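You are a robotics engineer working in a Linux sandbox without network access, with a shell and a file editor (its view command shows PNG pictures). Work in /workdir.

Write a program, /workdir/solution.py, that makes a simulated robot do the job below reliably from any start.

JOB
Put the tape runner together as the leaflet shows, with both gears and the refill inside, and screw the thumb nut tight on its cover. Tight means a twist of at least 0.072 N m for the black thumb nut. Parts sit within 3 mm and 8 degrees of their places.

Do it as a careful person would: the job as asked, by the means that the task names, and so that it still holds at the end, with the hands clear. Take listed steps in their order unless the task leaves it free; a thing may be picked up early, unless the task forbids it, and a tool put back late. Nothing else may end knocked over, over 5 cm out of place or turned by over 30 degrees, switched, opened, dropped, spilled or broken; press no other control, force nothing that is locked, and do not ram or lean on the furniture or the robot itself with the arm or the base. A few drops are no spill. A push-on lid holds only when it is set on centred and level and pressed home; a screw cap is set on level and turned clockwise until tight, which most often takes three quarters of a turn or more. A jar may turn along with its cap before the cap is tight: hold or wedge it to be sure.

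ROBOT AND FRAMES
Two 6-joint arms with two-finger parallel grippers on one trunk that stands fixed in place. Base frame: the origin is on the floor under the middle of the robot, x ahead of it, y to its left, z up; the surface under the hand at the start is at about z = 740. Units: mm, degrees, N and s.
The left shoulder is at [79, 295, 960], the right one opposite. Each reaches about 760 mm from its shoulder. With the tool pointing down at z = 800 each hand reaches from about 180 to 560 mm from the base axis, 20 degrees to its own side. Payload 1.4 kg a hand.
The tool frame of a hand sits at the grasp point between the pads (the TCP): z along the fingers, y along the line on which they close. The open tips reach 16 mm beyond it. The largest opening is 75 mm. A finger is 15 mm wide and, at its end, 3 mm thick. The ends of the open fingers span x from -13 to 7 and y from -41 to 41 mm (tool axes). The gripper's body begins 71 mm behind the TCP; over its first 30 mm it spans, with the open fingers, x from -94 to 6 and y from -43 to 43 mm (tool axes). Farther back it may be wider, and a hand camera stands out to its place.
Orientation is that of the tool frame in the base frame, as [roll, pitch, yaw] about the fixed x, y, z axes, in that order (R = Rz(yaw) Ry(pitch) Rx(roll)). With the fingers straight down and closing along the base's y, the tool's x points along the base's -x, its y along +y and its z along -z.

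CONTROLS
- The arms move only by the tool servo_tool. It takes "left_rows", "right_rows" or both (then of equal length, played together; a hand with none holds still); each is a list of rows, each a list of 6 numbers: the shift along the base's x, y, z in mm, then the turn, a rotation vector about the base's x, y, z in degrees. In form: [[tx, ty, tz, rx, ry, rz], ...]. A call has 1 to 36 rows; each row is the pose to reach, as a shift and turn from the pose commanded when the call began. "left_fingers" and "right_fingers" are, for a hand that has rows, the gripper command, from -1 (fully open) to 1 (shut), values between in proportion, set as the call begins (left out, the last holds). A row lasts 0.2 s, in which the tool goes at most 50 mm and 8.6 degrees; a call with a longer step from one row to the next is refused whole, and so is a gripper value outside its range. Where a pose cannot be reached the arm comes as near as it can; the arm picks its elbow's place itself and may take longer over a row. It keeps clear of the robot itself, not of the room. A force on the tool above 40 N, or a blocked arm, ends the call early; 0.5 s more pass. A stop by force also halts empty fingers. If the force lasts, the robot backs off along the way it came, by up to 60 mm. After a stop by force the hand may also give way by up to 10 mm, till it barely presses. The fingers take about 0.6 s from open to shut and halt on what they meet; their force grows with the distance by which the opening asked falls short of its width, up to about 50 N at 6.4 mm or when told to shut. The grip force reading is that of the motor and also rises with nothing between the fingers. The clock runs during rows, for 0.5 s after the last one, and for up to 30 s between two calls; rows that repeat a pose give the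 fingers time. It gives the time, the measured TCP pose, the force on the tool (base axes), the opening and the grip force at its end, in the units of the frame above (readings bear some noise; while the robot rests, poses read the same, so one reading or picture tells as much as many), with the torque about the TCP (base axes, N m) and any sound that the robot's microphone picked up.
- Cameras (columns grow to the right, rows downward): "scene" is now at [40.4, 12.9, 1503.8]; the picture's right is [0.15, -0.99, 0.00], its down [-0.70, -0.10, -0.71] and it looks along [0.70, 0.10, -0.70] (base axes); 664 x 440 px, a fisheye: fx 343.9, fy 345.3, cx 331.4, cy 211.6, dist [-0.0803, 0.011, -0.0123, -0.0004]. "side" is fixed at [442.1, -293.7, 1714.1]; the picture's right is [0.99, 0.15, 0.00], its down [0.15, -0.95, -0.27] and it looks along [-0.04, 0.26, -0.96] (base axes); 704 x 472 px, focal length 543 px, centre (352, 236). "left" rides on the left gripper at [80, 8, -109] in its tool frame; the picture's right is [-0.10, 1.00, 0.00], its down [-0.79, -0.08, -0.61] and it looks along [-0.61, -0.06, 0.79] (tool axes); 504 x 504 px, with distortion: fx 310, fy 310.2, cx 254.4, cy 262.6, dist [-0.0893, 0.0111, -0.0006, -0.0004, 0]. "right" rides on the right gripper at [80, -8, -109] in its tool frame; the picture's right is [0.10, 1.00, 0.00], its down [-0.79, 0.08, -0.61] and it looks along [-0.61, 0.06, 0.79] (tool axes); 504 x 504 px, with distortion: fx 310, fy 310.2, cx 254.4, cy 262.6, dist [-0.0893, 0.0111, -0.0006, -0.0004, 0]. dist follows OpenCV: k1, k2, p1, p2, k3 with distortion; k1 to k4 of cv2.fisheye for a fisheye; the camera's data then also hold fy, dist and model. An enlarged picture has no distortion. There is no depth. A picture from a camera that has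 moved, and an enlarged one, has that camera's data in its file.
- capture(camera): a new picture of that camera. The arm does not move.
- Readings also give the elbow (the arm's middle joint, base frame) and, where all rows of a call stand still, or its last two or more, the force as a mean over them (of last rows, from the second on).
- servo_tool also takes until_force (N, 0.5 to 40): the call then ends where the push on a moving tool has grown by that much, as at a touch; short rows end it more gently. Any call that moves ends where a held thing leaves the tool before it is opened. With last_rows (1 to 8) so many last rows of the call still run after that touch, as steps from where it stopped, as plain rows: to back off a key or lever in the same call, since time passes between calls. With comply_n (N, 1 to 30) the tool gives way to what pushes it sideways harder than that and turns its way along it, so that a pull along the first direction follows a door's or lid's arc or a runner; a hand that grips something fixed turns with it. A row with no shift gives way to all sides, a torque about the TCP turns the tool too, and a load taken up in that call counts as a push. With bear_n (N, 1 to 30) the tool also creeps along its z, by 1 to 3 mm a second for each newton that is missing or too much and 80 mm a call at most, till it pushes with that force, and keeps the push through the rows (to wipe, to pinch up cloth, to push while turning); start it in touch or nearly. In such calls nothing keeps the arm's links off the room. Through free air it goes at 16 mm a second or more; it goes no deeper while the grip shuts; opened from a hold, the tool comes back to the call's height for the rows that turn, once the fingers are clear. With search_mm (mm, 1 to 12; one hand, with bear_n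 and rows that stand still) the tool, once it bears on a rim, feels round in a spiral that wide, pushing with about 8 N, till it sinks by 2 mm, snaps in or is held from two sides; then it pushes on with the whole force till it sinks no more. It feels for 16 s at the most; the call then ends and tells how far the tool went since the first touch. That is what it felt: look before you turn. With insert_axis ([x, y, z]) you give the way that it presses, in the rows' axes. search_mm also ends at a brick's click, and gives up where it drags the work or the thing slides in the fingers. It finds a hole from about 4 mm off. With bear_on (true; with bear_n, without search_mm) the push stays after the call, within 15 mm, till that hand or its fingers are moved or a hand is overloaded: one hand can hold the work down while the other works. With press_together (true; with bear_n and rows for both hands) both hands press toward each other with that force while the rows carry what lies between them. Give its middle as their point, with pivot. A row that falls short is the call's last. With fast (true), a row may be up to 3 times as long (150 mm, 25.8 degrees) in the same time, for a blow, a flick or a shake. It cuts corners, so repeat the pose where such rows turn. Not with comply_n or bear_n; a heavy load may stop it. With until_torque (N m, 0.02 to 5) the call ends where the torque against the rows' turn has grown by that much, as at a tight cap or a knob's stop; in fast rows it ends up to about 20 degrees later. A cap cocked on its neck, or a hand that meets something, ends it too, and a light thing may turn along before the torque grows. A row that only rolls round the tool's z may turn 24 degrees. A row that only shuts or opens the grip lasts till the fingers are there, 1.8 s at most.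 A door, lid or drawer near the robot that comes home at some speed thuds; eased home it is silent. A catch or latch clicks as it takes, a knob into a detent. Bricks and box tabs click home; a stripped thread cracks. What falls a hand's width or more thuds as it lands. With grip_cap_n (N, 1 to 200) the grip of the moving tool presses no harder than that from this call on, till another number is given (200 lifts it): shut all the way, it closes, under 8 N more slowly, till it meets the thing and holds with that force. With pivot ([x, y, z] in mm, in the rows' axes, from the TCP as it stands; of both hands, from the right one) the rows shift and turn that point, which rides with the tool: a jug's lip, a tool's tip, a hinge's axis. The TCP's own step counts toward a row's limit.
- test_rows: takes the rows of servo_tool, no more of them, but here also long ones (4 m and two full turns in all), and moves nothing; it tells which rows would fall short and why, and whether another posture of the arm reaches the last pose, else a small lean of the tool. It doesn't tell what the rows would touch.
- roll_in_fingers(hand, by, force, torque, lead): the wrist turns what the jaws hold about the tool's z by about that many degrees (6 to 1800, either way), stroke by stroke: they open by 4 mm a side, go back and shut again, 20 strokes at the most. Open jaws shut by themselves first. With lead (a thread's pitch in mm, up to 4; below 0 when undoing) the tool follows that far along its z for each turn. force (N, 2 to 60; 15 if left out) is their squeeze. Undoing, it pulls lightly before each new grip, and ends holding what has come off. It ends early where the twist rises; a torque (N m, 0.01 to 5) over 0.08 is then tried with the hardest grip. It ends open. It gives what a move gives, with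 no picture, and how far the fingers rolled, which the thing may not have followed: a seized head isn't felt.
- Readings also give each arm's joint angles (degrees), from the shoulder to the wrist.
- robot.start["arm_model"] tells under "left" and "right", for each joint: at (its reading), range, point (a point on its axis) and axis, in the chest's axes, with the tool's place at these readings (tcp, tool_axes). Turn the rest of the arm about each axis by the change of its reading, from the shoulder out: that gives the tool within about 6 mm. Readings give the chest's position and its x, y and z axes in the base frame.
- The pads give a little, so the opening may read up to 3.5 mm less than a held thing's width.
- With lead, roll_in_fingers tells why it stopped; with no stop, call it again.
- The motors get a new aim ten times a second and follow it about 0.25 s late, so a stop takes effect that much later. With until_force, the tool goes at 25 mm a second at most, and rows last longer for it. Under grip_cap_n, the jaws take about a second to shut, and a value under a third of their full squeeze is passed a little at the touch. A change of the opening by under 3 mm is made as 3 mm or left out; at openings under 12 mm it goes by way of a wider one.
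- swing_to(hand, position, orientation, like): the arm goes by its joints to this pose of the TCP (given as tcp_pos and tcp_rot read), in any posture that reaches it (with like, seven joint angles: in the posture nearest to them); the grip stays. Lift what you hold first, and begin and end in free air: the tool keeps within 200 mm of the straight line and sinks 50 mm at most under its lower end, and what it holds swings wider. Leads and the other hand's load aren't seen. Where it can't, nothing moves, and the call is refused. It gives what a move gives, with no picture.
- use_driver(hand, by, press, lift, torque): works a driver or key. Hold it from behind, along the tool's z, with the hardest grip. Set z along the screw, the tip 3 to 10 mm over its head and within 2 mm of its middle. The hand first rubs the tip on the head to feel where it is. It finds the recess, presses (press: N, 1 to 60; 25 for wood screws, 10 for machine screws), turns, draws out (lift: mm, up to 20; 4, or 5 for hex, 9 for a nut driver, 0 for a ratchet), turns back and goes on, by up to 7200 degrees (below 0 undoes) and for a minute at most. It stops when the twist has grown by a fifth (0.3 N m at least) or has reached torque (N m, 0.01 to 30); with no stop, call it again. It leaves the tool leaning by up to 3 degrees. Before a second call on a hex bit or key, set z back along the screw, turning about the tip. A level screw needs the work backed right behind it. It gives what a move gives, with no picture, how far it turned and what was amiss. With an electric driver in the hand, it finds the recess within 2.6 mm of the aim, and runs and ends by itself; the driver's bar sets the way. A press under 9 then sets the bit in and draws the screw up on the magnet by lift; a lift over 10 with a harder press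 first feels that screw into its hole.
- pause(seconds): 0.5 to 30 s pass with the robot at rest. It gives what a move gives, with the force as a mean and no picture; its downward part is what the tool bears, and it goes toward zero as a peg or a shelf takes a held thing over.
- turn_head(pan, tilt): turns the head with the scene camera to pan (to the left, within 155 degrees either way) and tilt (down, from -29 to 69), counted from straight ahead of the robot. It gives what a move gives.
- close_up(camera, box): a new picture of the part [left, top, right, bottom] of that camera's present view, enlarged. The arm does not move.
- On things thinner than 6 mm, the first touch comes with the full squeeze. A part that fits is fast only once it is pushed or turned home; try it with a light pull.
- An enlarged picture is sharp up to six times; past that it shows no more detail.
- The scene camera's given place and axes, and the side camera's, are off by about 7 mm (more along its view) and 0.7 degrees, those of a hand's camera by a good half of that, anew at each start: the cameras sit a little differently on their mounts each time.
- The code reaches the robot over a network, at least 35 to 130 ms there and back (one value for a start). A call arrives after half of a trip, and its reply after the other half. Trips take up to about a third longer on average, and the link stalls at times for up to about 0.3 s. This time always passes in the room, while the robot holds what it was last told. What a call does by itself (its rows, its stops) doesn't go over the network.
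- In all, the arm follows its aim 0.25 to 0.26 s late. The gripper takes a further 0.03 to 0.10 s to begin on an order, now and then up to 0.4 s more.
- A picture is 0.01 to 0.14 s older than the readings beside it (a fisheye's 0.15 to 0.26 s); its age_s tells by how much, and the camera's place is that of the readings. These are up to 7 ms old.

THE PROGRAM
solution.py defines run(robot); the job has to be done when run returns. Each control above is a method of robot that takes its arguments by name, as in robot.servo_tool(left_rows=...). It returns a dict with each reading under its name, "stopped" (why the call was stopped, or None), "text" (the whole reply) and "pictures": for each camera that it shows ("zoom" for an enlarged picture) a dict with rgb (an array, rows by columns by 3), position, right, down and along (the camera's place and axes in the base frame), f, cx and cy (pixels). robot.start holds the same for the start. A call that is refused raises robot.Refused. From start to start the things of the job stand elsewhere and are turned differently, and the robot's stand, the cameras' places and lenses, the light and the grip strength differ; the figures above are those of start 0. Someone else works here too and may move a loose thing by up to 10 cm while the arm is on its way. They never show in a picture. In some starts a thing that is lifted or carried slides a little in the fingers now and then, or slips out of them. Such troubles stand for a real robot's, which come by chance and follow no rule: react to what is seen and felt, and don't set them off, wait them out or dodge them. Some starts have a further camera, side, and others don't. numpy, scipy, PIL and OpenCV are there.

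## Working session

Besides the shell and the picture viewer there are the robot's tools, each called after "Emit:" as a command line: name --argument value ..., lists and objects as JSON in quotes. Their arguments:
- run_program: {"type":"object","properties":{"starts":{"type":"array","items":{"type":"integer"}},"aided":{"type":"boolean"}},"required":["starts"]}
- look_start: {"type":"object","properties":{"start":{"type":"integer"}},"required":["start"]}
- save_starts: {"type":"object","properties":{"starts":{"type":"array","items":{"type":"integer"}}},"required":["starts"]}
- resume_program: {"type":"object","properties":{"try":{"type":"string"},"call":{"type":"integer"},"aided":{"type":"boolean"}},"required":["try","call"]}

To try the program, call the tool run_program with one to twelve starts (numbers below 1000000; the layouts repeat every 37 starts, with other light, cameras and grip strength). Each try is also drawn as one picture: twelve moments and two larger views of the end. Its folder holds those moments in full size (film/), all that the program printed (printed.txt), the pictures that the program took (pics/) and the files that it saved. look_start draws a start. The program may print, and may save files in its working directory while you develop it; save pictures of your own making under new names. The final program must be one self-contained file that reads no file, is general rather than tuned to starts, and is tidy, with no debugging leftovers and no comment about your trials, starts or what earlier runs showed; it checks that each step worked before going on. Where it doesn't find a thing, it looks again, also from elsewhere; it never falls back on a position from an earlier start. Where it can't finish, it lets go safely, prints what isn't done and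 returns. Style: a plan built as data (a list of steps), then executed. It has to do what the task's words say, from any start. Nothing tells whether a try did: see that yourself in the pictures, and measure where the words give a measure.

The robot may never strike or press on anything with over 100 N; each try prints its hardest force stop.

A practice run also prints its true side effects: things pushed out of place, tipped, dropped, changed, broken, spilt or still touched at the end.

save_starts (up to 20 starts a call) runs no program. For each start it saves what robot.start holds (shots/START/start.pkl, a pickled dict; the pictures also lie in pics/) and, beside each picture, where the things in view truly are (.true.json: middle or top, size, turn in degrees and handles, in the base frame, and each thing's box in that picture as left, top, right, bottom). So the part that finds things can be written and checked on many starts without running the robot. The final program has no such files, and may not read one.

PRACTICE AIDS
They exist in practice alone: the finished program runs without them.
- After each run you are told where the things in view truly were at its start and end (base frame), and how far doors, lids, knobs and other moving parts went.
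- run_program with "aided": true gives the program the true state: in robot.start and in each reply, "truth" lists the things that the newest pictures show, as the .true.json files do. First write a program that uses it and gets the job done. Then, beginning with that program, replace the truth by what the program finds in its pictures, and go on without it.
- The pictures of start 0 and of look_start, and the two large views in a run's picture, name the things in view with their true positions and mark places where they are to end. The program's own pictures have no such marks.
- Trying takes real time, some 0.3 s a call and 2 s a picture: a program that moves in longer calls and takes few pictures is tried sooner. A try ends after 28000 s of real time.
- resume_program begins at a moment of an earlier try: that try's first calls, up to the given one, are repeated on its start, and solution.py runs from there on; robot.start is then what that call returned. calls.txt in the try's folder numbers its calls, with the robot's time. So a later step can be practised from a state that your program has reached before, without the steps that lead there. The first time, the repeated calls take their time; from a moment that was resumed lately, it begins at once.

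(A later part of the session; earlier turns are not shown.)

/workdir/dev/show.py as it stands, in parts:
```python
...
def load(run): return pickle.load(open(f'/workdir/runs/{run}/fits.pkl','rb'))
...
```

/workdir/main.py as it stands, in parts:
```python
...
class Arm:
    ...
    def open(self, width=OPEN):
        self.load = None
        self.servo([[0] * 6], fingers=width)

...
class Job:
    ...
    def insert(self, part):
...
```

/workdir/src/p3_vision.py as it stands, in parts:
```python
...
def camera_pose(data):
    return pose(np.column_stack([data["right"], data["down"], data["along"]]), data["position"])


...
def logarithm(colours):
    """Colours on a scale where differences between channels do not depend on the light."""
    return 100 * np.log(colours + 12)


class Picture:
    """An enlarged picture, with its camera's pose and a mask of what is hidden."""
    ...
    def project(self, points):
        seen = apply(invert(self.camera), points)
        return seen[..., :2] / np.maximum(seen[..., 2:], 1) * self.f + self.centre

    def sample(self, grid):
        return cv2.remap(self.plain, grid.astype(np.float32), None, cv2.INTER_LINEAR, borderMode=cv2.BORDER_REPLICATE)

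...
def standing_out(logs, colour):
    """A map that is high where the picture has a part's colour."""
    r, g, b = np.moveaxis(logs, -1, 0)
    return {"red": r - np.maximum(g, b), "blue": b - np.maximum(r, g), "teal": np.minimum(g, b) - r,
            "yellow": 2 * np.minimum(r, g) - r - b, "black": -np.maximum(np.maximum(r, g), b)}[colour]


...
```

```bash
cd /workdir; cat src/p6_*.py src/p7_*.py src/p8_*.py src/p9*.py
```

```text
# ---------------------------------------------------------------------------- the bench

CARRY = 36        # height over the board at which parts are carried, clear of the stud
MAP_X, MAP_Y = np.arange(150, 820), np.arange(-520, 540)


class Bench:
    """Where the shell and the parts are, and how they are found."""

    def __init__(self, link, arms):
        self.link, self.arms = link, arms
        self.shell, self.places, self.fitted = None, {}, []
        self.lens = None

    def beyond_board(self, points):
        """How far points lie outside the board, along and across it."""
        return np.abs(apply(invert(self.shell), points)[..., :2] - BOARD_MIDDLE) - BOARD_HALF

    def floor(self, points):
        return BOARD_TOP - BOARD_THICKNESS * (self.beyond_board(points).max(-1) > 2)

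    def head_picture(self, points):
        data = self.link.close_up("scene", box_round(self.lens, camera_pose(self.lens), points))
        return Picture(data, camera_pose(data))

    def top_view(self):
        """The bench as from straight above, in logarithms of the colours."""
        cells = np.stack(np.meshgrid(MAP_X, MAP_Y, [BOARD_TOP + 6], indexing="ij"), -1)[:, :, 0]
        halves = []
        for half in np.array_split(cells, 2, axis=1):
            picture = self.head_picture(half[::60, ::48].reshape(-1, 3))
            halves.append(logarithm(picture.sample(picture.project(half))))
        return cells, np.hstack(halves)

    def identify(self, part, cells, top_view, allowed):
        """Of the patches that could be the part, the one whose close-up fits it best."""
        fits = []
        for cell in blobs(top_view, part, allowed, 3):
            guess = pose(at=(*cells[cell][:2], BOARD_TOP))
            reach = part.span() - part.radius + 20
            picture = self.head_picture(apply(guess, [[-reach, 0, 0], [reach, 0, 0], [0, -reach, 0], [0, reach, 0]]))
            fits.append(search(part, picture, [guess], .8 * part.radius, (50, .3, .3 if part is SHELL else 8, 50),
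                               (0,) if part.round else range(0, 360, 8)))
        place, quality = max(fits, key=lambda fit: fit[1], default=(None, 0))
        return place if quality > .25 else None

    def survey(self, parts, head=(0, 58)):
        """Take the arms out of the head camera's view and find the parts with it."""
        for arm in self.arms:
            arm.park()
        if self.lens is None or head != self.head:
            self.link.call("turn_head", pan=head[0], tilt=head[1])
            self.lens, self.head = self.link.call("capture", camera="scene")["pictures"]["scene"], head
        cells, top_view = self.top_view()
        allowed = cells[..., 0] > 185
        if self.shell is None:
            place = self.identify(SHELL, cells, top_view, allowed & (cells[..., 0] < 680) & (abs(cells[..., 1]) < 330))
            if place is None:
                raise Trouble("the shell is not in sight")
            self.shell = pose(rot_z(bearing(place[:, 0])), (*place[:2, 3], BOARD_TOP))
        local = apply(invert(self.shell), cells)
        allowed &= (self.beyond_board(cells).max(-1) < 170) & (local[..., 1] < LEAFLET_FOOT + 20)
        for part in parts:
            taken = SHELL.distance(local * [1, 1, 0] + [0, 0, 1]) < 3 if part is NUT else np.False_
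            self.places[part] = self.identify(part, cells, top_view, allowed & ~taken)

    def resting_poses(self, part, place):
        """Ways in which a part seen about here may lie: flat, or tipped over the board's edge."""
        level = pose(rot_z(bearing(place[:, 0])), (*place[:2, 3], BOARD_TOP))
        beyond = self.beyond_board(apply(level, part.points()))
        guesses = [level] if beyond.max(1).min() < 12 else []
        if beyond.max(1).min() > -12:
            guesses.append(raised(level, -BOARD_THICKNESS))
        outward = np.sign(apply(invert(self.shell), level[:3, 3])[:2] - BOARD_MIDDLE)
        middle = pose(at=part.middle())
        for axis in (0, 1):
            if beyond[:, axis].min() < 12 and beyond[:, axis].max() > -12:
                hinge = np.cross([0, 0, 1], self.shell[:3, axis] * outward[axis])
                guesses += [moved(level @ middle, (0, 0, -2), hinge * tilt) @ invert(middle)
                            for tilt in ((22, 42) if part.round else (10, 20))]
        return guesses

    def steadied(self, place):
        """The pose made level if it is that of a part lying flat."""
        if tilt_of(place) > 2.5:
            return place
        return pose(rot_z(bearing(place[:, 0])), place[:3, 3])

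    def inspect(self, arm, part):
        """Measure a loose part with a hand camera, from a second side if need be."""
        rough = self.places[part]
        for spin in (0, 45, -45):
            if arm.go_to_see(apply(rough, part.middle()), spin=spin):
                picture = arm.picture(apply(rough, part.points()), 18)
                place, quality = search(part, picture, [rough] + self.resting_poses(part, rough), 20, (30, 6, 8, 20),
                                        (0,) if part.round else (-10, -5, 0, 5, 10))
                if quality > .5:
                    self.places[part] = self.steadied(place)
                    return
                if quality < .2:
                    break
        self.places[part] = None
        raise Trouble(f"the {part.name} is not where it was seen")

    def seat_of(self, part, shell=None):
        return (self.shell if shell is None else shell) @ pose(at=part.seat)

    def sight_shell(self, arm, prior, doubt, others=()):
        """The shell as this arm sees it from where it stands."""
        picture = arm.picture(apply(prior, SHELL.points()), 6)
        covering = [(part, self.seat_of(part, prior)) for part in self.fitted] + list(others)
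        if arm.load:
            covering.append((arm.load[0], arm.tool() @ arm.load[1]))
        for part, place in covering:
            picture.hide([apply(place, points) for points in part.shell_points()], 2)
        return refine(SHELL, picture, prior, prior, doubt, (10, 6, 6, 4, 3, 3))

    def sight_load(self, arm):
        """Measure how the held part sits in the fingers."""
        part, hold = arm.load
        expected = arm.tool() @ hold
        picture = arm.picture(apply(expected, part.points()), 5)
        fit = refine(part, picture, expected, expected, (3, 3, 4, 6), (14, 10, 6, 6, 4, 3, 3))
        if fit[1] < .65:
            pinch = pose(at=apply(arm.tool(), [1, 0, 12]))
            guesses = [moved(pinch, turn=arm.tool()[:3, 1] * swing) @ invert(pinch) @ expected
                       for swing in (0, 10, -10, 22, -22)]
            fit = max(fit, search(part, picture, guesses, 8, (6, 5, 8, 20), (0,) if part.round else range(-35, 36, 5)),
                      key=lambda candidate: candidate[1])
        if fit[1] < .35:
            raise Trouble(f"the {part.name} cannot be made out in the fingers")
        arm.load = part, invert(arm.tool()) @ fit[0]

    def crowding(self, frame, width, ignoring):
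        """Cost of how near the hand comes to things at this pose; infinite if it meets one."""
        points = apply(frame, hand_points(width))
        if (points[:, 2] < self.floor(points) + 1).any():
            return np.inf
        low = points[points[:, 2] < BOARD_TOP + CARRY]
        things = [(SHELL, self.shell, 0)] + [(part, place, 2) for part, place in self.places.items()
                                             if part is not ignoring and place is not None]
        for part, place, margin in things:
            if len(low) and part.distance(apply(invert(place), low)).min() < margin:
                return np.inf
        local = apply(invert(self.shell), points)
        return max(0, (local[:, 1] - .45 * (local[:, 2] + BOARD_THICKNESS)).max() - LEAFLET_FOOT + 15) / 6


# ----------------------------------------------------------------------------- planning

@dataclass
class Hold:
    """A way to hold a part: the tool's pose in the part's frame."""
    tool: np.ndarray
    lean: float
    skew: float
    opening: float


def holds(part):
    """All the holds that are considered.  Leaning the hand about the fingers' line adds reach."""
    if part.round:
        yaws = [(yaw, 0) for yaw in range(0, 360, 15)]
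    else:
        yaws = [(end + skew, skew) for end in (0, 180) for skew in part.grip_skews]
    for (yaw, skew), lean in itertools.product(yaws, (-14, 0, 10, 20, 30, 40, 50)):
        rotation = rot_z(yaw) @ rot_y(-lean) @ DOWN
        tip = np.array([1 + max(lean, 0) / 12, 0, 16])
        lowest = min(rotation[2] @ ([x, 0, 16] - tip) for x in (-4.5, 7))
        shift = rot_z(yaw) @ [0, 0, 0]
        yield Hold(pose(rotation, shift + [0, 0, part.grip_floor - lowest] - rotation @ tip), lean, skew,
                   min(OPEN, part.grip_width + 14 + abs(skew) / 3))


class Planner:
    """Chooses arm and hold, and a place on the board to change the hold where one will not do."""

    def __init__(self, bench):
        self.bench = bench

    def reach_cost(self, arm, part, frame, opening):
        cost = arm.strain(frame)
        if np.isfinite(cost):
            cost += arm.strain(raised(frame, CARRY)) / 2 + self.bench.crowding(frame, opening, part)
        return cost

    def pick_cost(self, arm, part, place, hold):
        cost = self.reach_cost(arm, part, place @ hold.tool, hold.opening)
        return cost + (hold.lean / 30) ** 2 + (hold.skew / 16) ** 2

    def seating(self, arm, part, tool):
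        """Cost and pose, in the shell's frame, of seating a part that is held like this."""
        lean = tilt_of(tool @ pose(DOWN))
        options = []
        for yaw in range(0, 360, 10) if part.round else (0,):
            seat = pose(rot_z(yaw), part.seat)
            frame = self.bench.shell @ seat @ tool
            turned = abs((bearing(-frame[:, 0]) - arm.azimuth(frame[:3, 3]) + 180) % 360 - 180)
            options.append((self.reach_cost(arm, part, frame, part.grip_width + 8) + turned / 200, seat))
        cost, seat = min(options, key=lambda option: option[0])
        return cost + (lean / 17) ** 2, seat

    def seating_holds(self, part):
        """The holds, with their arm and cost, in which the part can go onto the shell."""
        options, known = [], {}
        for arm, hold in itertools.product(self.bench.arms, holds(part)):
            if abs(hold.skew) <= 10 and hold.lean <= 40:
                key = (arm, hold.lean) if part.round else id(hold)
                if not part.round or key not in known:
                    known[key] = self.seating(arm, part, hold.tool)[0] + abs(hold.skew) / 8
                if np.isfinite(known[key]):
                    options.append((known[key], arm, hold))
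        return options

    def spots(self, part, seating_holds):
        """Free places on the board, with the cost of taking the part from there to the shell."""
        bench, found = self.bench, []
        things = [(SHELL, bench.shell)] + [item for item in bench.places.items()
                                           if item[0] is not part and item[1] is not None]
        cheapest = sorted(seating_holds, key=lambda option: option[0])[:48]
        for x, y, yaw in itertools.product(range(-200, 201, 50), range(-90, 91, 45),
                                           (0,) if part.round else range(0, 360, 30)):
            place = bench.shell @ pose(rot_z(yaw), (*(BOARD_MIDDLE + [x, y]), 0))
            points = apply(place, part.points() * [1, 1, 0] + [0, 0, 1])
            if bench.beyond_board(points).max() < -8 and all(
                    other.distance(apply(invert(at), points) * [1, 1, 0] + [0, 0, 1]).min() > 24 for other, at in things):
                cost = np.inf
                for seating_cost, arm, hold in cheapest:
                    if seating_cost < cost:
                        cost = min(cost, seating_cost + self.pick_cost(arm, part, place, hold))
                if np.isfinite(cost):
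                    found.append((cost, place))
        return sorted(found, key=lambda spot: spot[0])[:90]

    def staging(self, arm, part, tool, opening, spots):
        """Cost and pose of the best spot at which a part held like this can be laid down."""
        best = np.inf, None
        for cost, spot in spots:
            for yaw in range(0, 360, 30) if part.round else (0,):
                if cost < best[0]:
                    place = spot @ pose(rot_z(yaw))
                    total = cost + self.reach_cost(arm, part, place @ tool, opening)
                    best = min(best, (total, place), key=lambda option: option[0])
        return best

    def plans(self, part):
        """Ways to take the part, the best first: (arm, hold, whether it goes straight onto the shell)."""
        place, seating_holds = self.bench.places[part], self.seating_holds(part)
        plans = [(cost + self.pick_cost(arm, part, place, hold), arm, hold, True) for cost, arm, hold in seating_holds]
        if min((plan[0] for plan in plans), default=np.inf) > 5:
            spots = self.spots(part, seating_holds)
            picks = [(self.pick_cost(arm, part, place, hold), arm, hold)
                     for arm, hold in itertools.product(self.bench.arms, holds(part))]
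            for cost, arm, hold in sorted(picks, key=lambda pick: pick[0])[:12]:
                plans.append((3 + cost + self.staging(arm, part, hold.tool, hold.opening, spots)[0], arm, hold, False))
        return [plan[1:] for plan in sorted(plans, key=lambda plan: plan[0]) if np.isfinite(plan[0])]


# ------------------------------------------------------------------------------ the job

class Job:
    def __init__(self, robot):
        self.link = Link(robot)
        self.arms = [Arm(self.link, name) for name in ("left", "right")]
        self.bench = Bench(self.link, self.arms)
        self.planner = Planner(self.bench)

    def use(self, arm):
        for other in self.arms:
            if other is not arm:
                other.park()
        return arm

    def prepare(self, _):
        self.bench.survey([RED_GEAR, BLUE_GEAR, REFILL, COVER, NUT])
        for arm in self.arms:
            calibrate(self.use(arm), self.bench.shell)

    def locate(self, part):
        bench = self.bench
        if bench.places.get(part) is None:
            bench.survey([other for other in bench.places if other not in bench.fitted])
        if bench.places[part] is None:
            raise Trouble(f"the {part.name} is not in sight")
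        plans = self.planner.plans(part)
        nearest = max(self.arms, key=lambda arm: arm.side * bench.places[part][1, 3])
        bench.inspect(self.use(plans[0][0] if plans else nearest), part)

    def pick(self, part):
        """Take the part up; returns the arm and whether the hold suits the shell."""
        bench, place = self.bench, self.bench.places[part]
        for arm, hold, direct in self.planner.plans(part)[:10]:
            above = place @ pose(at=(0, 0, part.height - part.grip_floor + 20)) @ hold.tool
            high = raised(above, max(0, BOARD_TOP + CARRY + 16 - above[2, 3]))
            if arm.solve(above) is not None and arm.solve(high) is not None \
                    and self.use(arm).can_take(high, above, place @ hold.tool):
                break
        else:
            raise Trouble(f"no hand can take the {part.name} where it lies")
        arm.travel(high)
        arm.open(hold.opening)
        arm.slide(above)
        picture = arm.picture(apply(place, part.points()), 8)
        place, quality = search(part, picture, [place], 8, (5, 1.5, 1.5, 5))
        if quality < .4:
            bench.places[part] = None
            raise Trouble(f"the {part.name} has been moved")
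        bench.places[part] = place = bench.steadied(place)
        goal = place @ hold.tool
        arm.slide(moved(goal, place[:3, 2] * (part.height - part.grip_floor + 4)))
        arm.settle(moved(goal, place[:3, 2] * (part.height - part.grip_floor + 4)), 1.2, 3, 3)
        arm.slide(raised(goal, 1), 5)
        if np.linalg.norm(arm.settle(goal, 1, 1)[:3]) > 3.5:
            raise Trouble(f"the fingers did not get round the {part.name}")
        if not -5 < arm.shut(part.grip_force) - part.grip_width < 3 + abs(hold.skew) / 3:
            raise Trouble(f"the fingers missed the {part.name}")
        in_hand = invert(arm.tool()) @ place
        in_hand[1, 3] = 0
        arm.load = part, in_hand
        arm.rise(CARRY)
        bench.sight_load(arm)
        return arm, direct

    def let_go(self, arm):
        part = arm.load[0]
        self.bench.places[part] = arm.tool() @ arm.load[1]
        arm.open(arm.reading("width") + 10)
        arm.slide(raised(arm.tool(), part.height + 12))
        arm.rise(CARRY)

    def lay_down(self, arm):
        """Lay the held part on the board so that it can be taken in a better hold."""
        part, tool = arm.load[0], invert(arm.load[1])
        spots = self.planner.spots(part, self.planner.seating_holds(part))
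        place = self.planner.staging(arm, part, tool, part.grip_width + 10, spots)[1]
        if place is None:
            raise Trouble(f"there is no room to lay the {part.name} down")
        arm.travel(raised(place @ tool, CARRY + 3))
        self.bench.sight_load(arm)
        goal = place @ invert(arm.load[1])
        arm.slide(raised(goal, 3))
        arm.settle(goal, 3, 1, 4)
        self.let_go(arm)

    def line_up(self, arm):
        """Bring the held part just over its seat; returns the shell's pose and the tool's goal."""
        bench, part = self.bench, arm.load[0]
        seat = self.planner.seating(arm, part, invert(arm.load[1]))[1]
        over = raised(bench.shell @ seat @ invert(arm.load[1]), CARRY + 3 - part.seat[2] * (part is not NUT))
        aside = min((moved(over, over[:3, 1] * [side, side, 0]) for side in (75, -75)),
                    key=lambda frame: arm.strain(frame) + bench.crowding(frame, OPEN, part))
        arm.travel(aside if np.isfinite(arm.strain(aside)) else over)
        shell, quality = bench.sight_shell(arm, bench.shell, (3, 1.5, .5, 2))
        arm.travel(over)
        arm.slide(raised(shell @ seat @ invert(arm.load[1]), part.guide + 6))
        bench.sight_load(arm)
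        shell, quality = bench.sight_shell(arm, shell, (.4, .4, .2, .3))
        return shell, shell @ seat @ invert(arm.load[1])

    def lower(self, arm, goal, guide):
        """Lower the held part to the goal, feeling round wherever it catches; true if it got there."""
        arm.settle(raised(goal, guide + 3), .6, 2, 8)
        lead, felt, offset = 0, 0, np.zeros(6)
        for _ in range(70):
            gap, before = difference(goal, arm.tool()), arm.tool()[2, 3]
            step = np.zeros(6)
            if lead < 9:
                step = .5 * gap * (1 if -gap[2] > guide - 2 else .3)
                step[2] = -min(3, 11 - lead)
            elif -gap[2] < 1.5 or -gap[2] < 3 and felt >= 4:
                break
            elif felt == 30:
                return False
            else:
                felt += 1
                size = min(1, .35 + felt / 24)
                swing = size * np.r_[3.5 * np.array(cos_sin(felt * 100)), 0, 0, 0, 2.5 * np.sin(felt * 2.4)]
                step, offset = swing - offset, swing
            arm.nudge(step)
            lead = max(0, lead + arm.tool()[2, 3] - before - step[2])
        arm.nudge(np.r_[0, 0, lead, 0, 0, 0] - offset)
        return -gap[2] < 3

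    def is_seated(self, arm, part, shell):
        bench = self.bench
        arm.open()
        seat = bench.seat_of(part, shell)
        picture = arm.picture(apply(seat, part.points()), 12)
        place, quality = search(part, picture, [bench.places[part], raised(seat, 4)], 5, (2, 4, 5, 5))
        bench.places[part] = place if quality > .3 else None
        gap = difference(seat, place)
        return quality > .3 and np.linalg.norm(gap[:3]) < 2.2 and tilt_of(invert(seat) @ place) < 3

    def insert(self, part):
        while True:
            self.locate(part)
            arm, direct = self.pick(part)
            if direct:
                break
            self.lay_down(arm)
        for _ in range(3):
            shell, goal = self.line_up(arm)
            if self.lower(arm, goal, part.guide):
                break
            arm.rise(CARRY)
        else:
            raise Trouble(f"the {part.name} would not go down")
        self.let_go(arm)
        if not self.is_seated(arm, part, shell):
            raise Trouble(f"the {part.name} is not in its place")
        self.bench.fitted.append(part)
        del self.bench.places[part]


PLAN = [
    ("find the shell and calibrate the arms", Job.prepare, SHELL),
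    ("put the red gear on the tall stud", Job.insert, RED_GEAR),
    ("put the blue gear on the short post", Job.insert, BLUE_GEAR),
    ("put the refill over both hubs", Job.insert, REFILL),
    ("put the cover on", Job.insert, COVER),
]


def run(robot):
    job = Job(robot)
    for title, action, part in PLAN:
        action(job, part)
```

```bash
cd /workdir; cat dev/dbg.py dev/show.py dev/replay.py; ls runs; ls runs/011*
```

```text
"""Development wrapper: logs fits, moves and truth, and saves the job's state for resuming."""
import sys, time, pickle, traceback, functools, inspect, os
sys.path.insert(0,'/workdir')
import numpy as np, cv2
import main as M
np.set_printoptions(precision=1,suppress=True,linewidth=200)
LOG=open('dbg.txt','w');FITS=[];S=dict(n=0,truth={},depth=0,t0=time.time(),job=None)
NAMES={'shell':'grey runner shell','red gear':'large red gear','blue gear':'small blue gear','refill':'tape refill','cover':'teal runner cover','thumb nut':'black thumb nut'}
def log(*a): print(f"[{S['n']}]",*a,file=LOG,flush=True)
def ps(P): return 'None' if P is None else f"{P[:3,3]} yaw {M.bearing(P[:,0]):.1f} tilt {M.tilt_of(P):.1f}"
class Rob:
    def __init__(s,r): s.r=r;s.start=r.start;s.Refused=r.Refused
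    def __getattr__(s,name):
        f=getattr(s.r,name)
        def g(**kw):
            S['n']+=1;r=f(**kw)
            if r.get('pictures'):
                S['truth']={t['name']:t for t in r.get('truth',[])}
            if r.get('stopped'): log('  STOP',r['stopped'])
            for k in r:
                if 'sound' in k or 'heard' in k: log('  SOUND',k,r[k])
            if name=='test_rows' and 'fall short' in r['text']: log('  TEST',r['text'][:170])
            return r
        return g
_P=M.Picture.__init__
def pinit(s,data,camera):
    _P(s,data,camera);s.data=data;s.n=S['n'];s.truth=S['truth']
M.Picture.__init__=pinit
PICS={}
def wrapfit(name):
    f=getattr(M,name)
    def g(part,pic,*a,**k):
        S['depth']+=1
        try: r=f(part,pic,*a,**k)
        finally: S['depth']-=1
        if not S['depth']:
            who=inspect.stack()[1].function;t=pic.truth.get(NAMES[part.name])
            log(f'  {who} {part.name} q={r[1]:.2f}',ps(r[0]),f"| true mid-est {np.array(t['centre'])-M.apply(r[0],part.middle())} yaw {t['yaw']} tilt {t['tilt']}" if t else '')
            if pic.n not in PICS: PICS[pic.n]=dict(png=cv2.imencode('.png',pic.data['rgb'])[1],data={k:v for k,v in pic.data.items() if k!='rgb'},camera=pic.camera,truth=pic.truth)
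            FITS.append(dict(fn=name,who=who,part=part.name,n=pic.n,hidden=np.packbits(pic.hidden),a=a,k=k,r=r))
        return r
    setattr(M,name,g)
wrapfit('refine');wrapfit('search')
def wrap(cls,name,before=None,after=None):
    f=getattr(cls,name)
    @functools.wraps(f)
    def g(*a,**k):
        if before: before(*a,**k)
        r=f(*a,**k)
        if after: after(r,*a,**k)
        return r
    setattr(cls,name,g)
def nm(a): return [getattr(x,'name','') for x in a if hasattr(x,'name')]
for n in [n for n in vars(M.Job) if not n.startswith('_') and n!='use']:
    wrap(M.Job,n,before=lambda s,*a,n=n,**k:log(n,nm(a),f"t={time.time()-S['t0']:.0f}"))
wrap(M,'solve_errors',after=lambda r,arm,sh,si,tips:log(f'  cal {arm.name} n={len(si)} tips={len(tips)} misfit {r:.2f} zero',arm.zero,'mount',arm.mount[:3,3],'base',arm.base[:3,3]))
wrap(M.Arm,'settle',after=lambda r,*a,**k:log('  settle',r))
wrap(M.Arm,'shut',after=lambda r,*a,**k:log('  shut',r))
wrap(M.Planner,'plans',after=lambda r,s,p:log('  plans',len(r),[(a.name,round(M.bearing(-h.tool[:,0])),h.lean,h.skew,d) for a,h,d in r[:2]]))
wrap(M.Bench,'sight_load',after=lambda r,s,arm:log('  in hand',arm.load[1][:3,3],'up',np.degrees(arm.load[1][:2,2]),'x',np.degrees(arm.load[1][1,0]).round(1)))
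TRACE={'on':False}
wrap(M.Arm,'nudge',after=lambda r,arm,step,**k:TRACE['on'] and log('    nudge',step,'->',(M.difference(arm.tool(),TRACE['goal'])),arm.reading('ft_force')))
def lo(s,arm,goal,*a): TRACE.update(on=True,goal=goal)
wrap(M.Job,'lower',before=lo,after=lambda r,*a:(TRACE.update(on=False),log('  lower ->',r)))
PARTS={p.name:p for p in (M.SHELL,M.RED_GEAR,M.BLUE_GEAR,M.REFILL,M.COVER,M.NUT)}
def snapshot(job,title):
    b=job.bench
    st=dict(shell=b.shell,places={p.name:v for p,v in b.places.items()},fitted=[p.name for p in b.fitted],
        arms=[dict(zero=a.zero,mount=a.mount,base=a.base,drawn_mount=a.drawn_mount,parked=a.parked,lens=a.lens,load=a.load and (a.load[0].name,a.load[1])) for a in job.arms])
    pickle.dump(st,open(f"state_{S['n']}.pkl",'wb'));log('STATE',title)
def restore(robot,path):
    st=pickle.load(open(path,'rb'));R=Rob(robot);S['n']=int(path.split('_')[-1][:-4])
    R.start=dict(robot.start,pictures={n:a['lens'] for n,a in zip(('left','right'),st['arms'])})
    job=M.Job(R);b=job.bench;b.shell=st['shell'];b.places={PARTS[k]:v for k,v in st['places'].items()};b.fitted=[PARTS[k] for k in st['fitted']]
    for a,d in zip(job.arms,st['arms']):
        a.__dict__.update(d);a.load=d['load'] and (PARTS[d['load'][0]],d['load'][1])
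    return job
M.PLAN[:]=[(t,(lambda job,part,f=f,t=t:(getattr(job,f.__name__)(part),snapshot(job,t))[0]),p) for t,f,p in M.PLAN]
def guarded(fn):
    try: fn()
    except Exception:
        log(traceback.format_exc()[-700:]);print(traceback.format_exc()[-200:])
    finally:
        log('END',f"t={time.time()-S['t0']:.0f}");pickle.dump(dict(fits=FITS,pics=PICS),open('fits.pkl','wb'))
def run(robot): guarded(lambda:M.run(Rob(robot)))
"""show.py run [filter...]: overlay sheet of logged fits"""
import sys,pickle,glob;sys.path.insert(0,'/workdir')
import numpy as np,cv2,main as M
PARTS={p.name:p for p in (M.SHELL,M.RED_GEAR,M.BLUE_GEAR,M.REFILL,M.COVER,M.NUT)}
def load(run): return pickle.load(open(f'/workdir/runs/{run}/fits.pkl','rb'))
def picture(D,f):
    p=D['pics'][f['n']];rgb=cv2.imdecode(p['png'],1);pic=M.Picture(dict(p['data'],rgb=rgb),p['camera']);pic.rgb=rgb;pic.truth=p['truth']
    pic.hidden=np.unpackbits(f['hidden'])[:pic.hidden.size].reshape(pic.hidden.shape);return pic
def draw(part,pic,place,text='',size=400):
    im=pic.rgb.copy();cs,_=cv2.findContours(pic.hidden,cv2.RETR_LIST,cv2.CHAIN_APPROX_SIMPLE);cv2.drawContours(im,cs,-1,(0,160,255),1)
    o=M.Outline(part,pic,place)
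    if len(o.pixels):
        d,w=o.match(3)
        for p,dd,ww in zip(o.pixels,d,w): cv2.circle(im,tuple(np.round(p*8).astype(int)),11,(0,255,0) if abs(dd)<1.5 and ww>.3 else (255,0,255),-1,cv2.LINE_AA,3)
    im=cv2.resize(im,(size,size),interpolation=cv2.INTER_AREA);cv2.putText(im,text,(3,14),0,.5,(0,0,0),3);cv2.putText(im,text,(3,14),0,.5,(255,255,255),1);return im
def sheet(ims,path='/workdir/v/f.png',n=4):
    h=ims[0].shape[0];n=min(n,len(ims));S=np.zeros((h*((len(ims)+n-1)//n),h*n,3),np.uint8)
    for k,i in enumerate(ims): S[h*(k//n):h*(k//n+1),h*(k%n):h*(k%n+1)]=i
    cv2.imwrite(path,S[...,::-1])
if __name__=='__main__':
    ims=[]
    for a in sys.argv[1:]:
        if '_start' in a: D=load(a);continue
        for f in D['fits']:
            if a==str(f['n']) or (not a.isdigit() and all(x in f['who']+' '+f['part'] for x in a.split(','))):
                ims.append(draw(PARTS[f['part']],picture(D,f),f['r'][0],f"{f['n']} {f['who']} {f['r'][1]:.2f}"))
    sheet(ims[:16])
from show import *
np.set_printoptions(precision=1,suppress=True,linewidth=200)
D=None
for a in sys.argv[1:]:
    if '_start' in a: D=load(a);continue
    for f in D['fits']:
        if a==str(f['n']) or (not a.isdigit() and all(x in f['who']+' '+f['part'] for x in a.split(','))):
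            r=getattr(M,f['fn'])(PARTS[f['part']],picture(D,f),*f['a'],**f['k'])
            print(f['n'],f['who'],f['part'],'%.2f->%.2f'%(f['r'][1],r[1]),f['r'][0][:3,3],r[0][:3,3],'tilt %.1f->%.1f'%(M.tilt_of(f['r'][0]),M.tilt_of(r[0])))
003_start10
004_start19
005_start8
006_start16
007_start35
007_start8
008_start8
009_start37
009_start38
009_start39
010_start38
011_start39
011_start45
011_start53
runs/011_start39:
calls.txt
dbg.txt
film
film.png
fits.pkl
pics
printed.txt
solution.py
state_74.pkl

runs/011_start45:
calls.txt
dbg.txt
film
film.png
fits.pkl
pics
printed.txt
solution.py
state_73.pkl

runs/011_start53:
calls.txt
dbg.txt
film
film.png
fits.pkl
pics
printed.txt
solution.py
state_72.pkl
```

```bash
cd /workdir; for s in 39 45 53; do echo == $s; grep -E "identify|cal .* n=7|Trouble|Error" runs/011_start$s/dbg.txt | cut -c1-190; done; cat runs/011_start45/dbg.txt | sed -n '/STATE cal/,$p' | cut -c1-170
```

```text
== 39
[7]   identify shell q=0.76 [418.7   8.8 748.9] yaw -89.6 tilt 0.3 
[8]   identify shell q=0.29 [ 671.  -121.1  749. ] yaw -99.9 tilt 0.0 
[9]   identify shell q=0.34 [406.5 -51.3 749. ] yaw 67.5 tilt 0.0 
[10]   identify red gear q=0.82 [351.1 -88.1 749. ] yaw -2.5 tilt 0.6 | true mid-est [ 9.9 -5.   0. ] yaw -50.0 tilt 0
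[11]   identify blue gear q=0.91 [229.6 -37.7 749. ] yaw -0.6 tilt 0.9 | true mid-est [11.4 -4.4 -9. ] yaw -9.0 tilt 0
[12]   identify blue gear q=0.29 [423.  -58.9 749. ] yaw 18.7 tilt 6.2 | true mid-est [-182.6   16.4   -9. ] yaw -9.0 tilt 0
[13]   identify blue gear q=0.40 [300.2  21.8 749. ] yaw -34.0 tilt 7.5 | true mid-est [-59.  -64.7  -8.9] yaw -9.0 tilt 0
[14]   identify refill q=0.16 [ 489.2 -176.   749. ] yaw 14.0 tilt 3.3 | true mid-est [-29.9 371.1   1.2] yaw 169.0 tilt 0
[15]   identify refill q=0.13 [ 505.5 -199.1  749. ] yaw 34.1 tilt 4.3 | true mid-est [-41.3 383.1   2.5] yaw 169.0 tilt 0
[16]   identify refill q=0.09 [487.9 -97.7 749. ] yaw -88.1 tilt 2.4 | true mid-est [  4.7 337.3  -0.3] yaw 169.0 tilt 0
[17]   identify cover q=0.97 [ 490.8 -144.5  748.9] yaw -57.7 tilt 2.1 | true mid-est [10.9 -5.7  1.1] yaw -59.0 tilt 0
[18]   identify cover q=0.37 [ 512.5 -204.   749. ] yaw 99.3 tilt 3.5 | true mid-est [ 9.5  2.8 -0.8] yaw -59.0 tilt 0
[19]   identify cover q=0.52 [409.8   9.9 749. ] yaw -81.3 tilt 13.7 | true mid-est [ 102.7 -155.     7. ] yaw -59.0 tilt 0
[20]   identify thumb nut q=0.81 [299.4  22.  749. ] yaw -0.4 tilt 6.4 | true mid-est [10.1 -3.9  0. ] yaw -23.0 tilt 0
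[46]   cal left n=7 tips=2 misfit 0.77 zero [-0.  -0.2  0.2  4.9  0.1 -1.2] mount [  78.6    2.8 -102.9] base [ 6.9 10.  -2.3]
[74]   cal right n=7 tips=2 misfit 0.68 zero [ 0.  -0.4  0.7  0.9  0.   0.8] mount [  85.5   -9.2 -113.8] base [-3.3 -5.6 -1.5]
TypeError: 'NoneType' object is not subscriptable
== 45
[7]   identify shell q=0.86 [390.3 124.6 748.9] yaw -89.6 tilt 0.1 | true mid-est [-10.5 -20.5  -0.6] yaw -90.0 tilt 0
[8]   identify shell q=0.23 [645.5  40.7 749. ] yaw 98.7 tilt 0.0 | true mid-est [-261.3    7.6   -0.7] yaw -90.0 tilt 0
[9]   identify shell q=0.42 [659.  158.8 749. ] yaw -111.8 tilt 0.0 | true mid-est [-268.6  -56.8   -0.7] yaw -90.0 tilt 0
[10]   identify red gear q=0.94 [271.5   5.3 749. ] yaw 0.8 tilt 1.1 | true mid-est [-11.4 -19.2   0. ] yaw 30.0 tilt 0
[11]   identify red gear q=0.10 [474.8 -61.8 749. ] yaw 1.0 tilt 2.2 | true mid-est [-214.5   47.7    0. ] yaw 30.0 tilt 0
[12]   identify blue gear q=0.93 [ 241.7 -114.5  749. ] yaw 3.3 tilt 0.7 | true mid-est [-12.6 -19.5   0. ] yaw -73.0 tilt 0
[13]   identify blue gear q=0.40 [392.6  55.4 749. ] yaw 3.7 tilt 18.4 | true mid-est [-165.8 -189.6    0.4] yaw -73.0 tilt 0
[14]   identify blue gear q=0.38 [319.  150.9 749. ] yaw -15.3 tilt 15.8 | true mid-est [ -91.9 -285.2    0.3] yaw -73.0 tilt 0
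[15]   identify refill q=0.08 [488.1 -65.2 749. ] yaw 29.9 tilt 5.5 | true mid-est [-82.3 361.2   3.4] yaw -15.0 tilt 0
[16]   identify refill q=0.07 [473.3  14.5 749. ] yaw -24.7 tilt 6.1 | true mid-est [-68.  314.1  -3.8] yaw -15.0 tilt 0
[17]   identify refill q=0.98 [412.2 345.3 749. ] yaw -14.2 tilt 0.5 | true mid-est [ -9.7 -22.5  -0.1] yaw -15.0 tilt 0
[18]   identify cover q=0.98 [442.5 -19.9 748.9] yaw -3.0 tilt 1.0 | true mid-est [-11.6 -21.5   0.6] yaw -4.0 tilt 0
[19]   identify cover q=0.34 [504.1 -11.8 749. ] yaw -160.2 tilt 4.5 | true mid-est [-18.9 -22.4  -0.9] yaw -4.0 tilt 0
[20]   identify cover q=0.54 [382.4 121.4 749. ] yaw -92.4 tilt 5.9 | true mid-est [  77.9 -137.4   -2.6] yaw -4.0 tilt 0
[21]   identify thumb nut q=0.85 [316.1 150.8 749. ] yaw -2.3 tilt 0.7 | true mid-est [-10.1 -19.7   0. ] yaw 25.0 tilt 0
[22]   identify thumb nut q=0.23 [184.4 482.9 749. ] yaw 5.6 tilt 7.4 | true mid-est [ 122.3 -352.     0. ] yaw 25.0 tilt 0
[23]   identify thumb nut q=0.25 [188.9 513.3 749. ] yaw -7.0 tilt 3.6 | true mid-est [ 116.8 -382.2    0. ] yaw 25.0 tilt 0
[48]   cal left n=7 tips=2 misfit 0.68 zero [ 0.  -0.3  0.4  3.3  1.3  2.3] mount [  80.4   10.6 -114.5] base [26.1 29.8 -2.8]
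[73]   cal right n=7 tips=2 misfit 0.84 zero [-0.   0.2  0.1 -0.3 -1.8 -1.7] mount [  80.    -9.1 -106.7] base [17.5  5.1 -1.2]
== 53
[7]   identify shell q=0.86 [368.2 102.7 748.9] yaw -90.2 tilt 0.3 | true mid-est [11.8  1.3 -0.6] yaw -90.0 tilt 0
[8]   identify shell q=0.46 [625.7   7.4 749. ] yaw -113.5 tilt 0.0 | true mid-est [-234.5   94.3   -0.7] yaw -90.0 tilt 0
[9]   identify shell q=0.22 [ 606.5 -102.3  749. ] yaw -82.0 tilt 0.0 | true mid-est [-230.4  206.1   -0.7] yaw -90.0 tilt 0
[10]   identify red gear q=0.88 [294.3  27.  749. ] yaw -2.6 tilt 0.4 | true mid-est [11.7  1.   0. ] yaw -20.0 tilt 0
[11]   identify blue gear q=0.90 [ 211.1 -104.5  749. ] yaw 0.0 tilt 0.4 | true mid-est [11.9  0.5  0. ] yaw 63.0 tilt 0
[12]   identify blue gear q=0.29 [369.4  32.9 749. ] yaw 2.4 tilt 17.9 | true mid-est [-148.3 -136.     0.3] yaw 63.0 tilt 0
[13]   identify blue gear q=0.46 [253.  129.5 749. ] yaw 7.2 tilt 6.1 | true mid-est [ -29.8 -234.2    0. ] yaw 63.0 tilt 0
[14]   identify refill q=0.10 [406.5 -41.4 749. ] yaw 4.9 tilt 3.3 | true mid-est [-48.2 247.4   2. ] yaw 153.0 tilt 0
[15]   identify refill q=0.12 [505.5 -65.7 749. ] yaw 4.1 tilt 2.3 | true mid-est [-146.8  272.1   -1.4] yaw 153.0 tilt 0
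[16]   identify refill q=0.06 [ 433.9 -126.4  749. ] yaw -16.9 tilt 5.4 | true mid-est [-73.5 345.5  -3.3] yaw 153.0 tilt 0
[17]   identify cover q=0.98 [447.9 -83.6 748.9] yaw 98.9 tilt 2.6 | true mid-est [13.2  1.3 -0.9] yaw 98.0 tilt 0
[18]   identify cover q=0.35 [427.4 -24.6 749. ] yaw -58.9 tilt 2.6 | true mid-est [14.8 -6.3  1.2] yaw 98.0 tilt 0
[19]   identify cover q=0.53 [360.1  99.1 749. ] yaw -93.4 tilt 6.9 | true mid-est [  98.6 -127.4   -3.1] yaw 98.0 tilt 0
[20]   identify thumb nut q=0.83 [252.3 129.3 749. ] yaw -10.3 tilt 6.2 | true mid-est [11.2  1.   0. ] yaw -49.0 tilt 0
[44]   cal left n=7 tips=2 misfit 0.78 zero [ 0.  -0.3  0.  -0.   0.1  3. ] mount [  82.1    9.8 -105.7] base [-13.9  13.5  -0.8]
[72]   cal right n=7 tips=2 misfit 0.84 zero [ 0.  -0.1 -0.1  0.8  2.4 -0.1] mount [  73.5   -6.9 -105.8] base [-18.3  -6.1   1.1]
TypeError: 'NoneType' object is not subscriptable
[73] STATE cal
[79]   inspect red gear q=0.87 [268.6   5.  751.1] yaw 0.8 tilt 0.6 | true mid-est [ -8.6 -19.   -2.1] yaw 30.0 tilt 0
[80]   TEST left hand would fall short: row 7, 8, 9, 10 (row 7: the arm would meet the robot's body; short by 3.0 mm and 6.0 degrees; no clear posture reaches the last po
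[83]   go red gear q=0.91 [271.1   6.2 751.2] yaw 0.8 tilt 0.3 | true mid-est [-11.1 -20.2  -2.2] yaw 30.0 tilt 0
[86]   go red gear q=0.93 [270.6   5.5 750.9] yaw 0.8 tilt 0.5 | true mid-est [-10.7 -19.6  -1.9] yaw 30.0 tilt 0
[90]   go red gear q=0.88 [269.7   5.1 751.2] yaw 0.8 tilt 0.7 | true mid-est [ -9.8 -19.1  -2.2] yaw 30.0 tilt 0
[94]   go red gear q=0.88 [267.8   5.8 751.3] yaw 0.8 tilt 0.5 | true mid-est [ -7.9 -19.8  -2.3] yaw 30.0 tilt 0
[97]   inspect thumb nut q=0.62 [317.1 151.8 745.5] yaw -1.6 tilt 5.8 | true mid-est [-11.5 -20.5   3.5] yaw 25.0 tilt 0
[100]   go thumb nut q=0.61 [315.2 150.8 749. ] yaw -1.5 tilt 7.5 | true mid-est [ -9.3 -20.5   0. ] yaw 25.0 tilt 0
[103]   go thumb nut q=0.62 [316.8 151.9 746.6] yaw -2.7 tilt 3.1 | true mid-est [-11.  -20.8   2.4] yaw 25.0 tilt 0
[107]   go thumb nut q=0.62 [317.  152.3 746.3] yaw -1.5 tilt 5.9 | true mid-est [-11.5 -21.5   2.7] yaw 25.0 tilt 0
[110]   go thumb nut q=0.61 [314.8 151.1 745.4] yaw -1.4 tilt 10.1 | true mid-est [ -9.5 -19.5   3.7] yaw 25.0 tilt 0
[115]   inspect blue gear q=0.68 [ 238.8 -115.2  748.4] yaw 3.4 tilt 0.3 | true mid-est [ -9.8 -18.9   0.6] yaw -73.0 tilt 0
[118]   go blue gear q=0.83 [ 237.  -117.1  750.1] yaw 3.3 tilt 0.8 | true mid-est [ -8.1 -17.   -1.1] yaw -73.0 tilt 0
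[121]   go blue gear q=0.90 [ 238.4 -115.4  750. ] yaw 3.4 tilt 0.3 | true mid-est [ -9.4 -18.7  -1. ] yaw -73.0 tilt 0
[122]   TEST right hand would fall short: row 7, 8, 9, 10 (row 7: the arm would meet the robot's body; short by 1.0 mm and 4.0 degrees; no clear posture reaches the last 
[126]   go blue gear q=0.88 [ 238.5 -117.5  750.4] yaw 3.4 tilt 0.6 | true mid-est [ -9.5 -16.6  -1.4] yaw -73.0 tilt 0
[130]   go blue gear q=0.88 [ 238.8 -116.8  749.8] yaw 3.3 tilt 0.5 | true mid-est [ -9.8 -17.3  -0.8] yaw -73.0 tilt 0
[135]   inspect refill q=0.96 [411.8 346.6 751.2] yaw -14.4 tilt 0.6 | true mid-est [ -9.3 -23.7  -2.2] yaw -15.0 tilt 0
[139]   go refill q=0.97 [412.4 346.5 751.5] yaw -14.5 tilt 1.3 | true mid-est [ -9.9 -23.5  -2.6] yaw -15.0 tilt 0
[143]   go refill q=0.96 [412.6 347.8 751.7] yaw -14.2 tilt 0.3 | true mid-est [-10.2 -25.   -2.7] yaw -15.0 tilt 0
[147]   go refill q=0.98 [412.4 347.4 751.8] yaw -14.2 tilt 0.1 | true mid-est [-10.  -24.6  -2.9] yaw -15.0 tilt 0
[150]   go refill q=0.95 [411.2 346.1 751.7] yaw -14.6 tilt 0.9 | true mid-est [ -8.7 -23.   -2.7] yaw -15.0 tilt 0
[156]   inspect cover q=0.93 [440.7 -21.3 748.4] yaw -3.1 tilt 0.6 | true mid-est [ -9.6 -20.3   0.8] yaw -4.0 tilt 0
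[159]   go cover q=0.82 [443.  -23.6 746.2] yaw -3.5 tilt 6.7 | true mid-est [-11.9 -18.8   2.8] yaw -4.0 tilt 0
[163]   go cover q=0.91 [442.  -20.8 749.4] yaw -3.2 tilt 0.6 | true mid-est [-10.9 -20.7  -0.4] yaw -4.0 tilt 0
[167]   go cover q=0.89 [442.  -21.3 749.2] yaw -3.3 tilt 0.8 | true mid-est [-10.9 -20.2  -0.4] yaw -4.0 tilt 0
[171]   go cover q=0.89 [441.5 -23.8 748.7] yaw -3.4 tilt 0.7 | true mid-est [-10.5 -17.6   0.5] yaw -4.0 tilt 0
[171] END t=158
```

```bash
cd /workdir; ls runs/011_start39/pics | head -30; head -12 runs/011_start39/calls.txt | cut -c1-200; python3 -c "
import cv2,numpy as np,glob
ims=[]
for s in (39,45,53):
    fs=sorted(glob.glob(f'runs/011_start{s}/pics/00[56]_zoom.png'))
    ims.append(np.hstack([cv2.imread(f) for f in fs[::-1]]))
print([i.shape for i in ims])
im=np.vstack(ims);cv2.imwrite('v/a.png',cv2.resize(im,None,fx=.75,fy=.75,interpolation=cv2.INTER_AREA))
"
```

```text
000_left.json
000_left.png
000_right.json
000_right.png
000_scene.json
000_scene.png
000_side.json
000_side.png
005_scene.json
005_scene.png
006_zoom.json
006_zoom.png
007_zoom.json
007_zoom.png
008_zoom.json
008_zoom.png
009_zoom.json
009_zoom.png
010_zoom.json
010_zoom.png
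011_zoom.json
011_zoom.png
012_zoom.json
012_zoom.png
013_zoom.json
013_zoom.png
014_zoom.json
014_zoom.png
015_zoom.json
015_zoom.png
1 3.6 s servo_tool
2 7.3 s servo_tool
3 8.7 s turn_head
4 8.8 s capture
5 8.9 s close_up
6 8.9 s close_up
7 9.1 s close_up
8 9.5 s close_up
9 9.8 s close_up
10 10.4 s close_up
11 10.5 s close_up
12 10.7 s close_up
[(664, 664, 3), (664, 664, 3), (664, 664, 3)]
```

View /workdir/v/a.png

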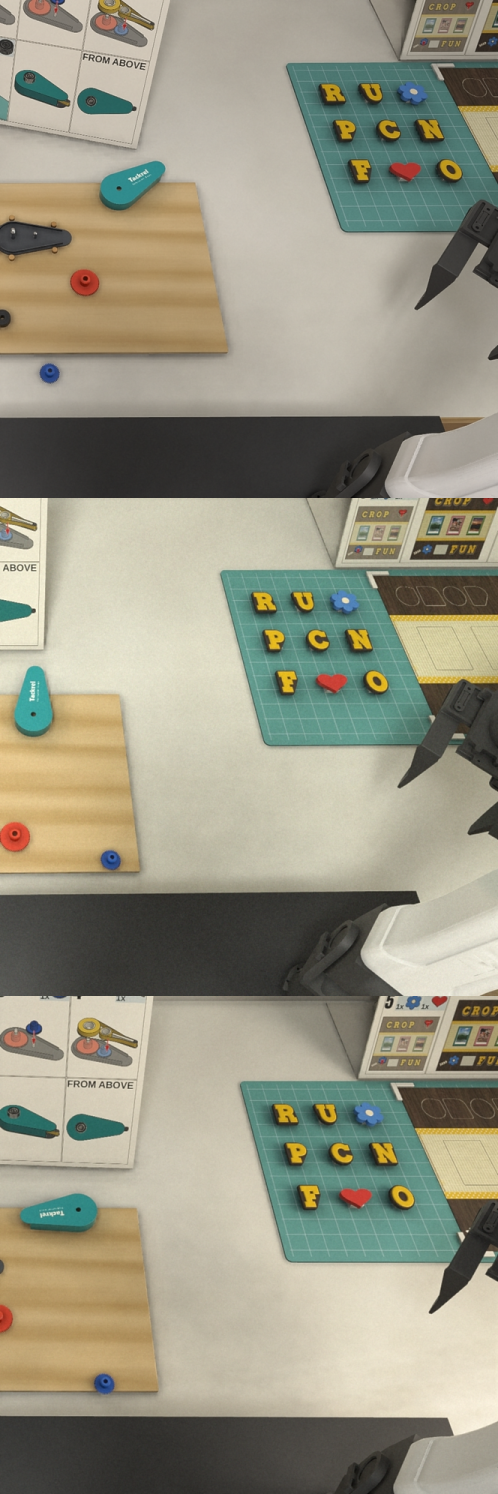

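```bash
cd /workdir; cat > dev/topview.py <<'E'
import sys,json,glob,pickle;sys.path.insert(0,'/workdir')
import numpy as np,cv2,main as M
def loadpic(f):
    d=json.load(open(f[:-3]+'json'));d['rgb']=cv2.imread(f)[...,::-1];return d
def topview(run):
    fs=sorted(glob.glob(f'/workdir/runs/{run}/pics/*_zoom.png'))[:2]
    cells=np.stack(np.meshgrid(M.MAP_X,M.MAP_Y,[M.BOARD_TOP+6],indexing='ij'),-1)[:,:,0];h=[]
    for f,half in zip(fs,np.array_split(cells,2,axis=1)):
        d=loadpic(f);p=M.Picture(d,M.camera_pose(d));h.append(p.sample(p.project(half)))
    return cells,np.hstack(h)
if __name__=='__main__':
    rows=[]
    for r in sys.argv[1:]:
        c,t=topview(r);L=M.logarithm(t);s=M.standing_out(L,'yellow')
        rows.append(np.hstack([t[::-1,::-1,::-1],np.repeat(np.clip(s*2.5+30,0,255)[::-1,::-1,None],3,2)])[150:].astype(np.uint8))
    cv2.imwrite('/workdir/v/a.png',cv2.resize(np.vstack(rows),None,fx=.75,fy=.75,interpolation=cv2.INTER_AREA))
E
cat runs/011_start39/pics/006_zoom.json | head -c 600; python3 dev/topview.py 011_start39 011_start45 011_start53
```

```text
{"position": [27.2, 0.0, 1485.0], "right": [0.0005, -1.0, 0.0], "down": [-0.8482, -0.0004, -0.5297], "along": [0.5297, 0.0003, -0.8482], "f": 787.6, "cx": 25.2, "cy": 262.9, "age_s": 0.191}
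```

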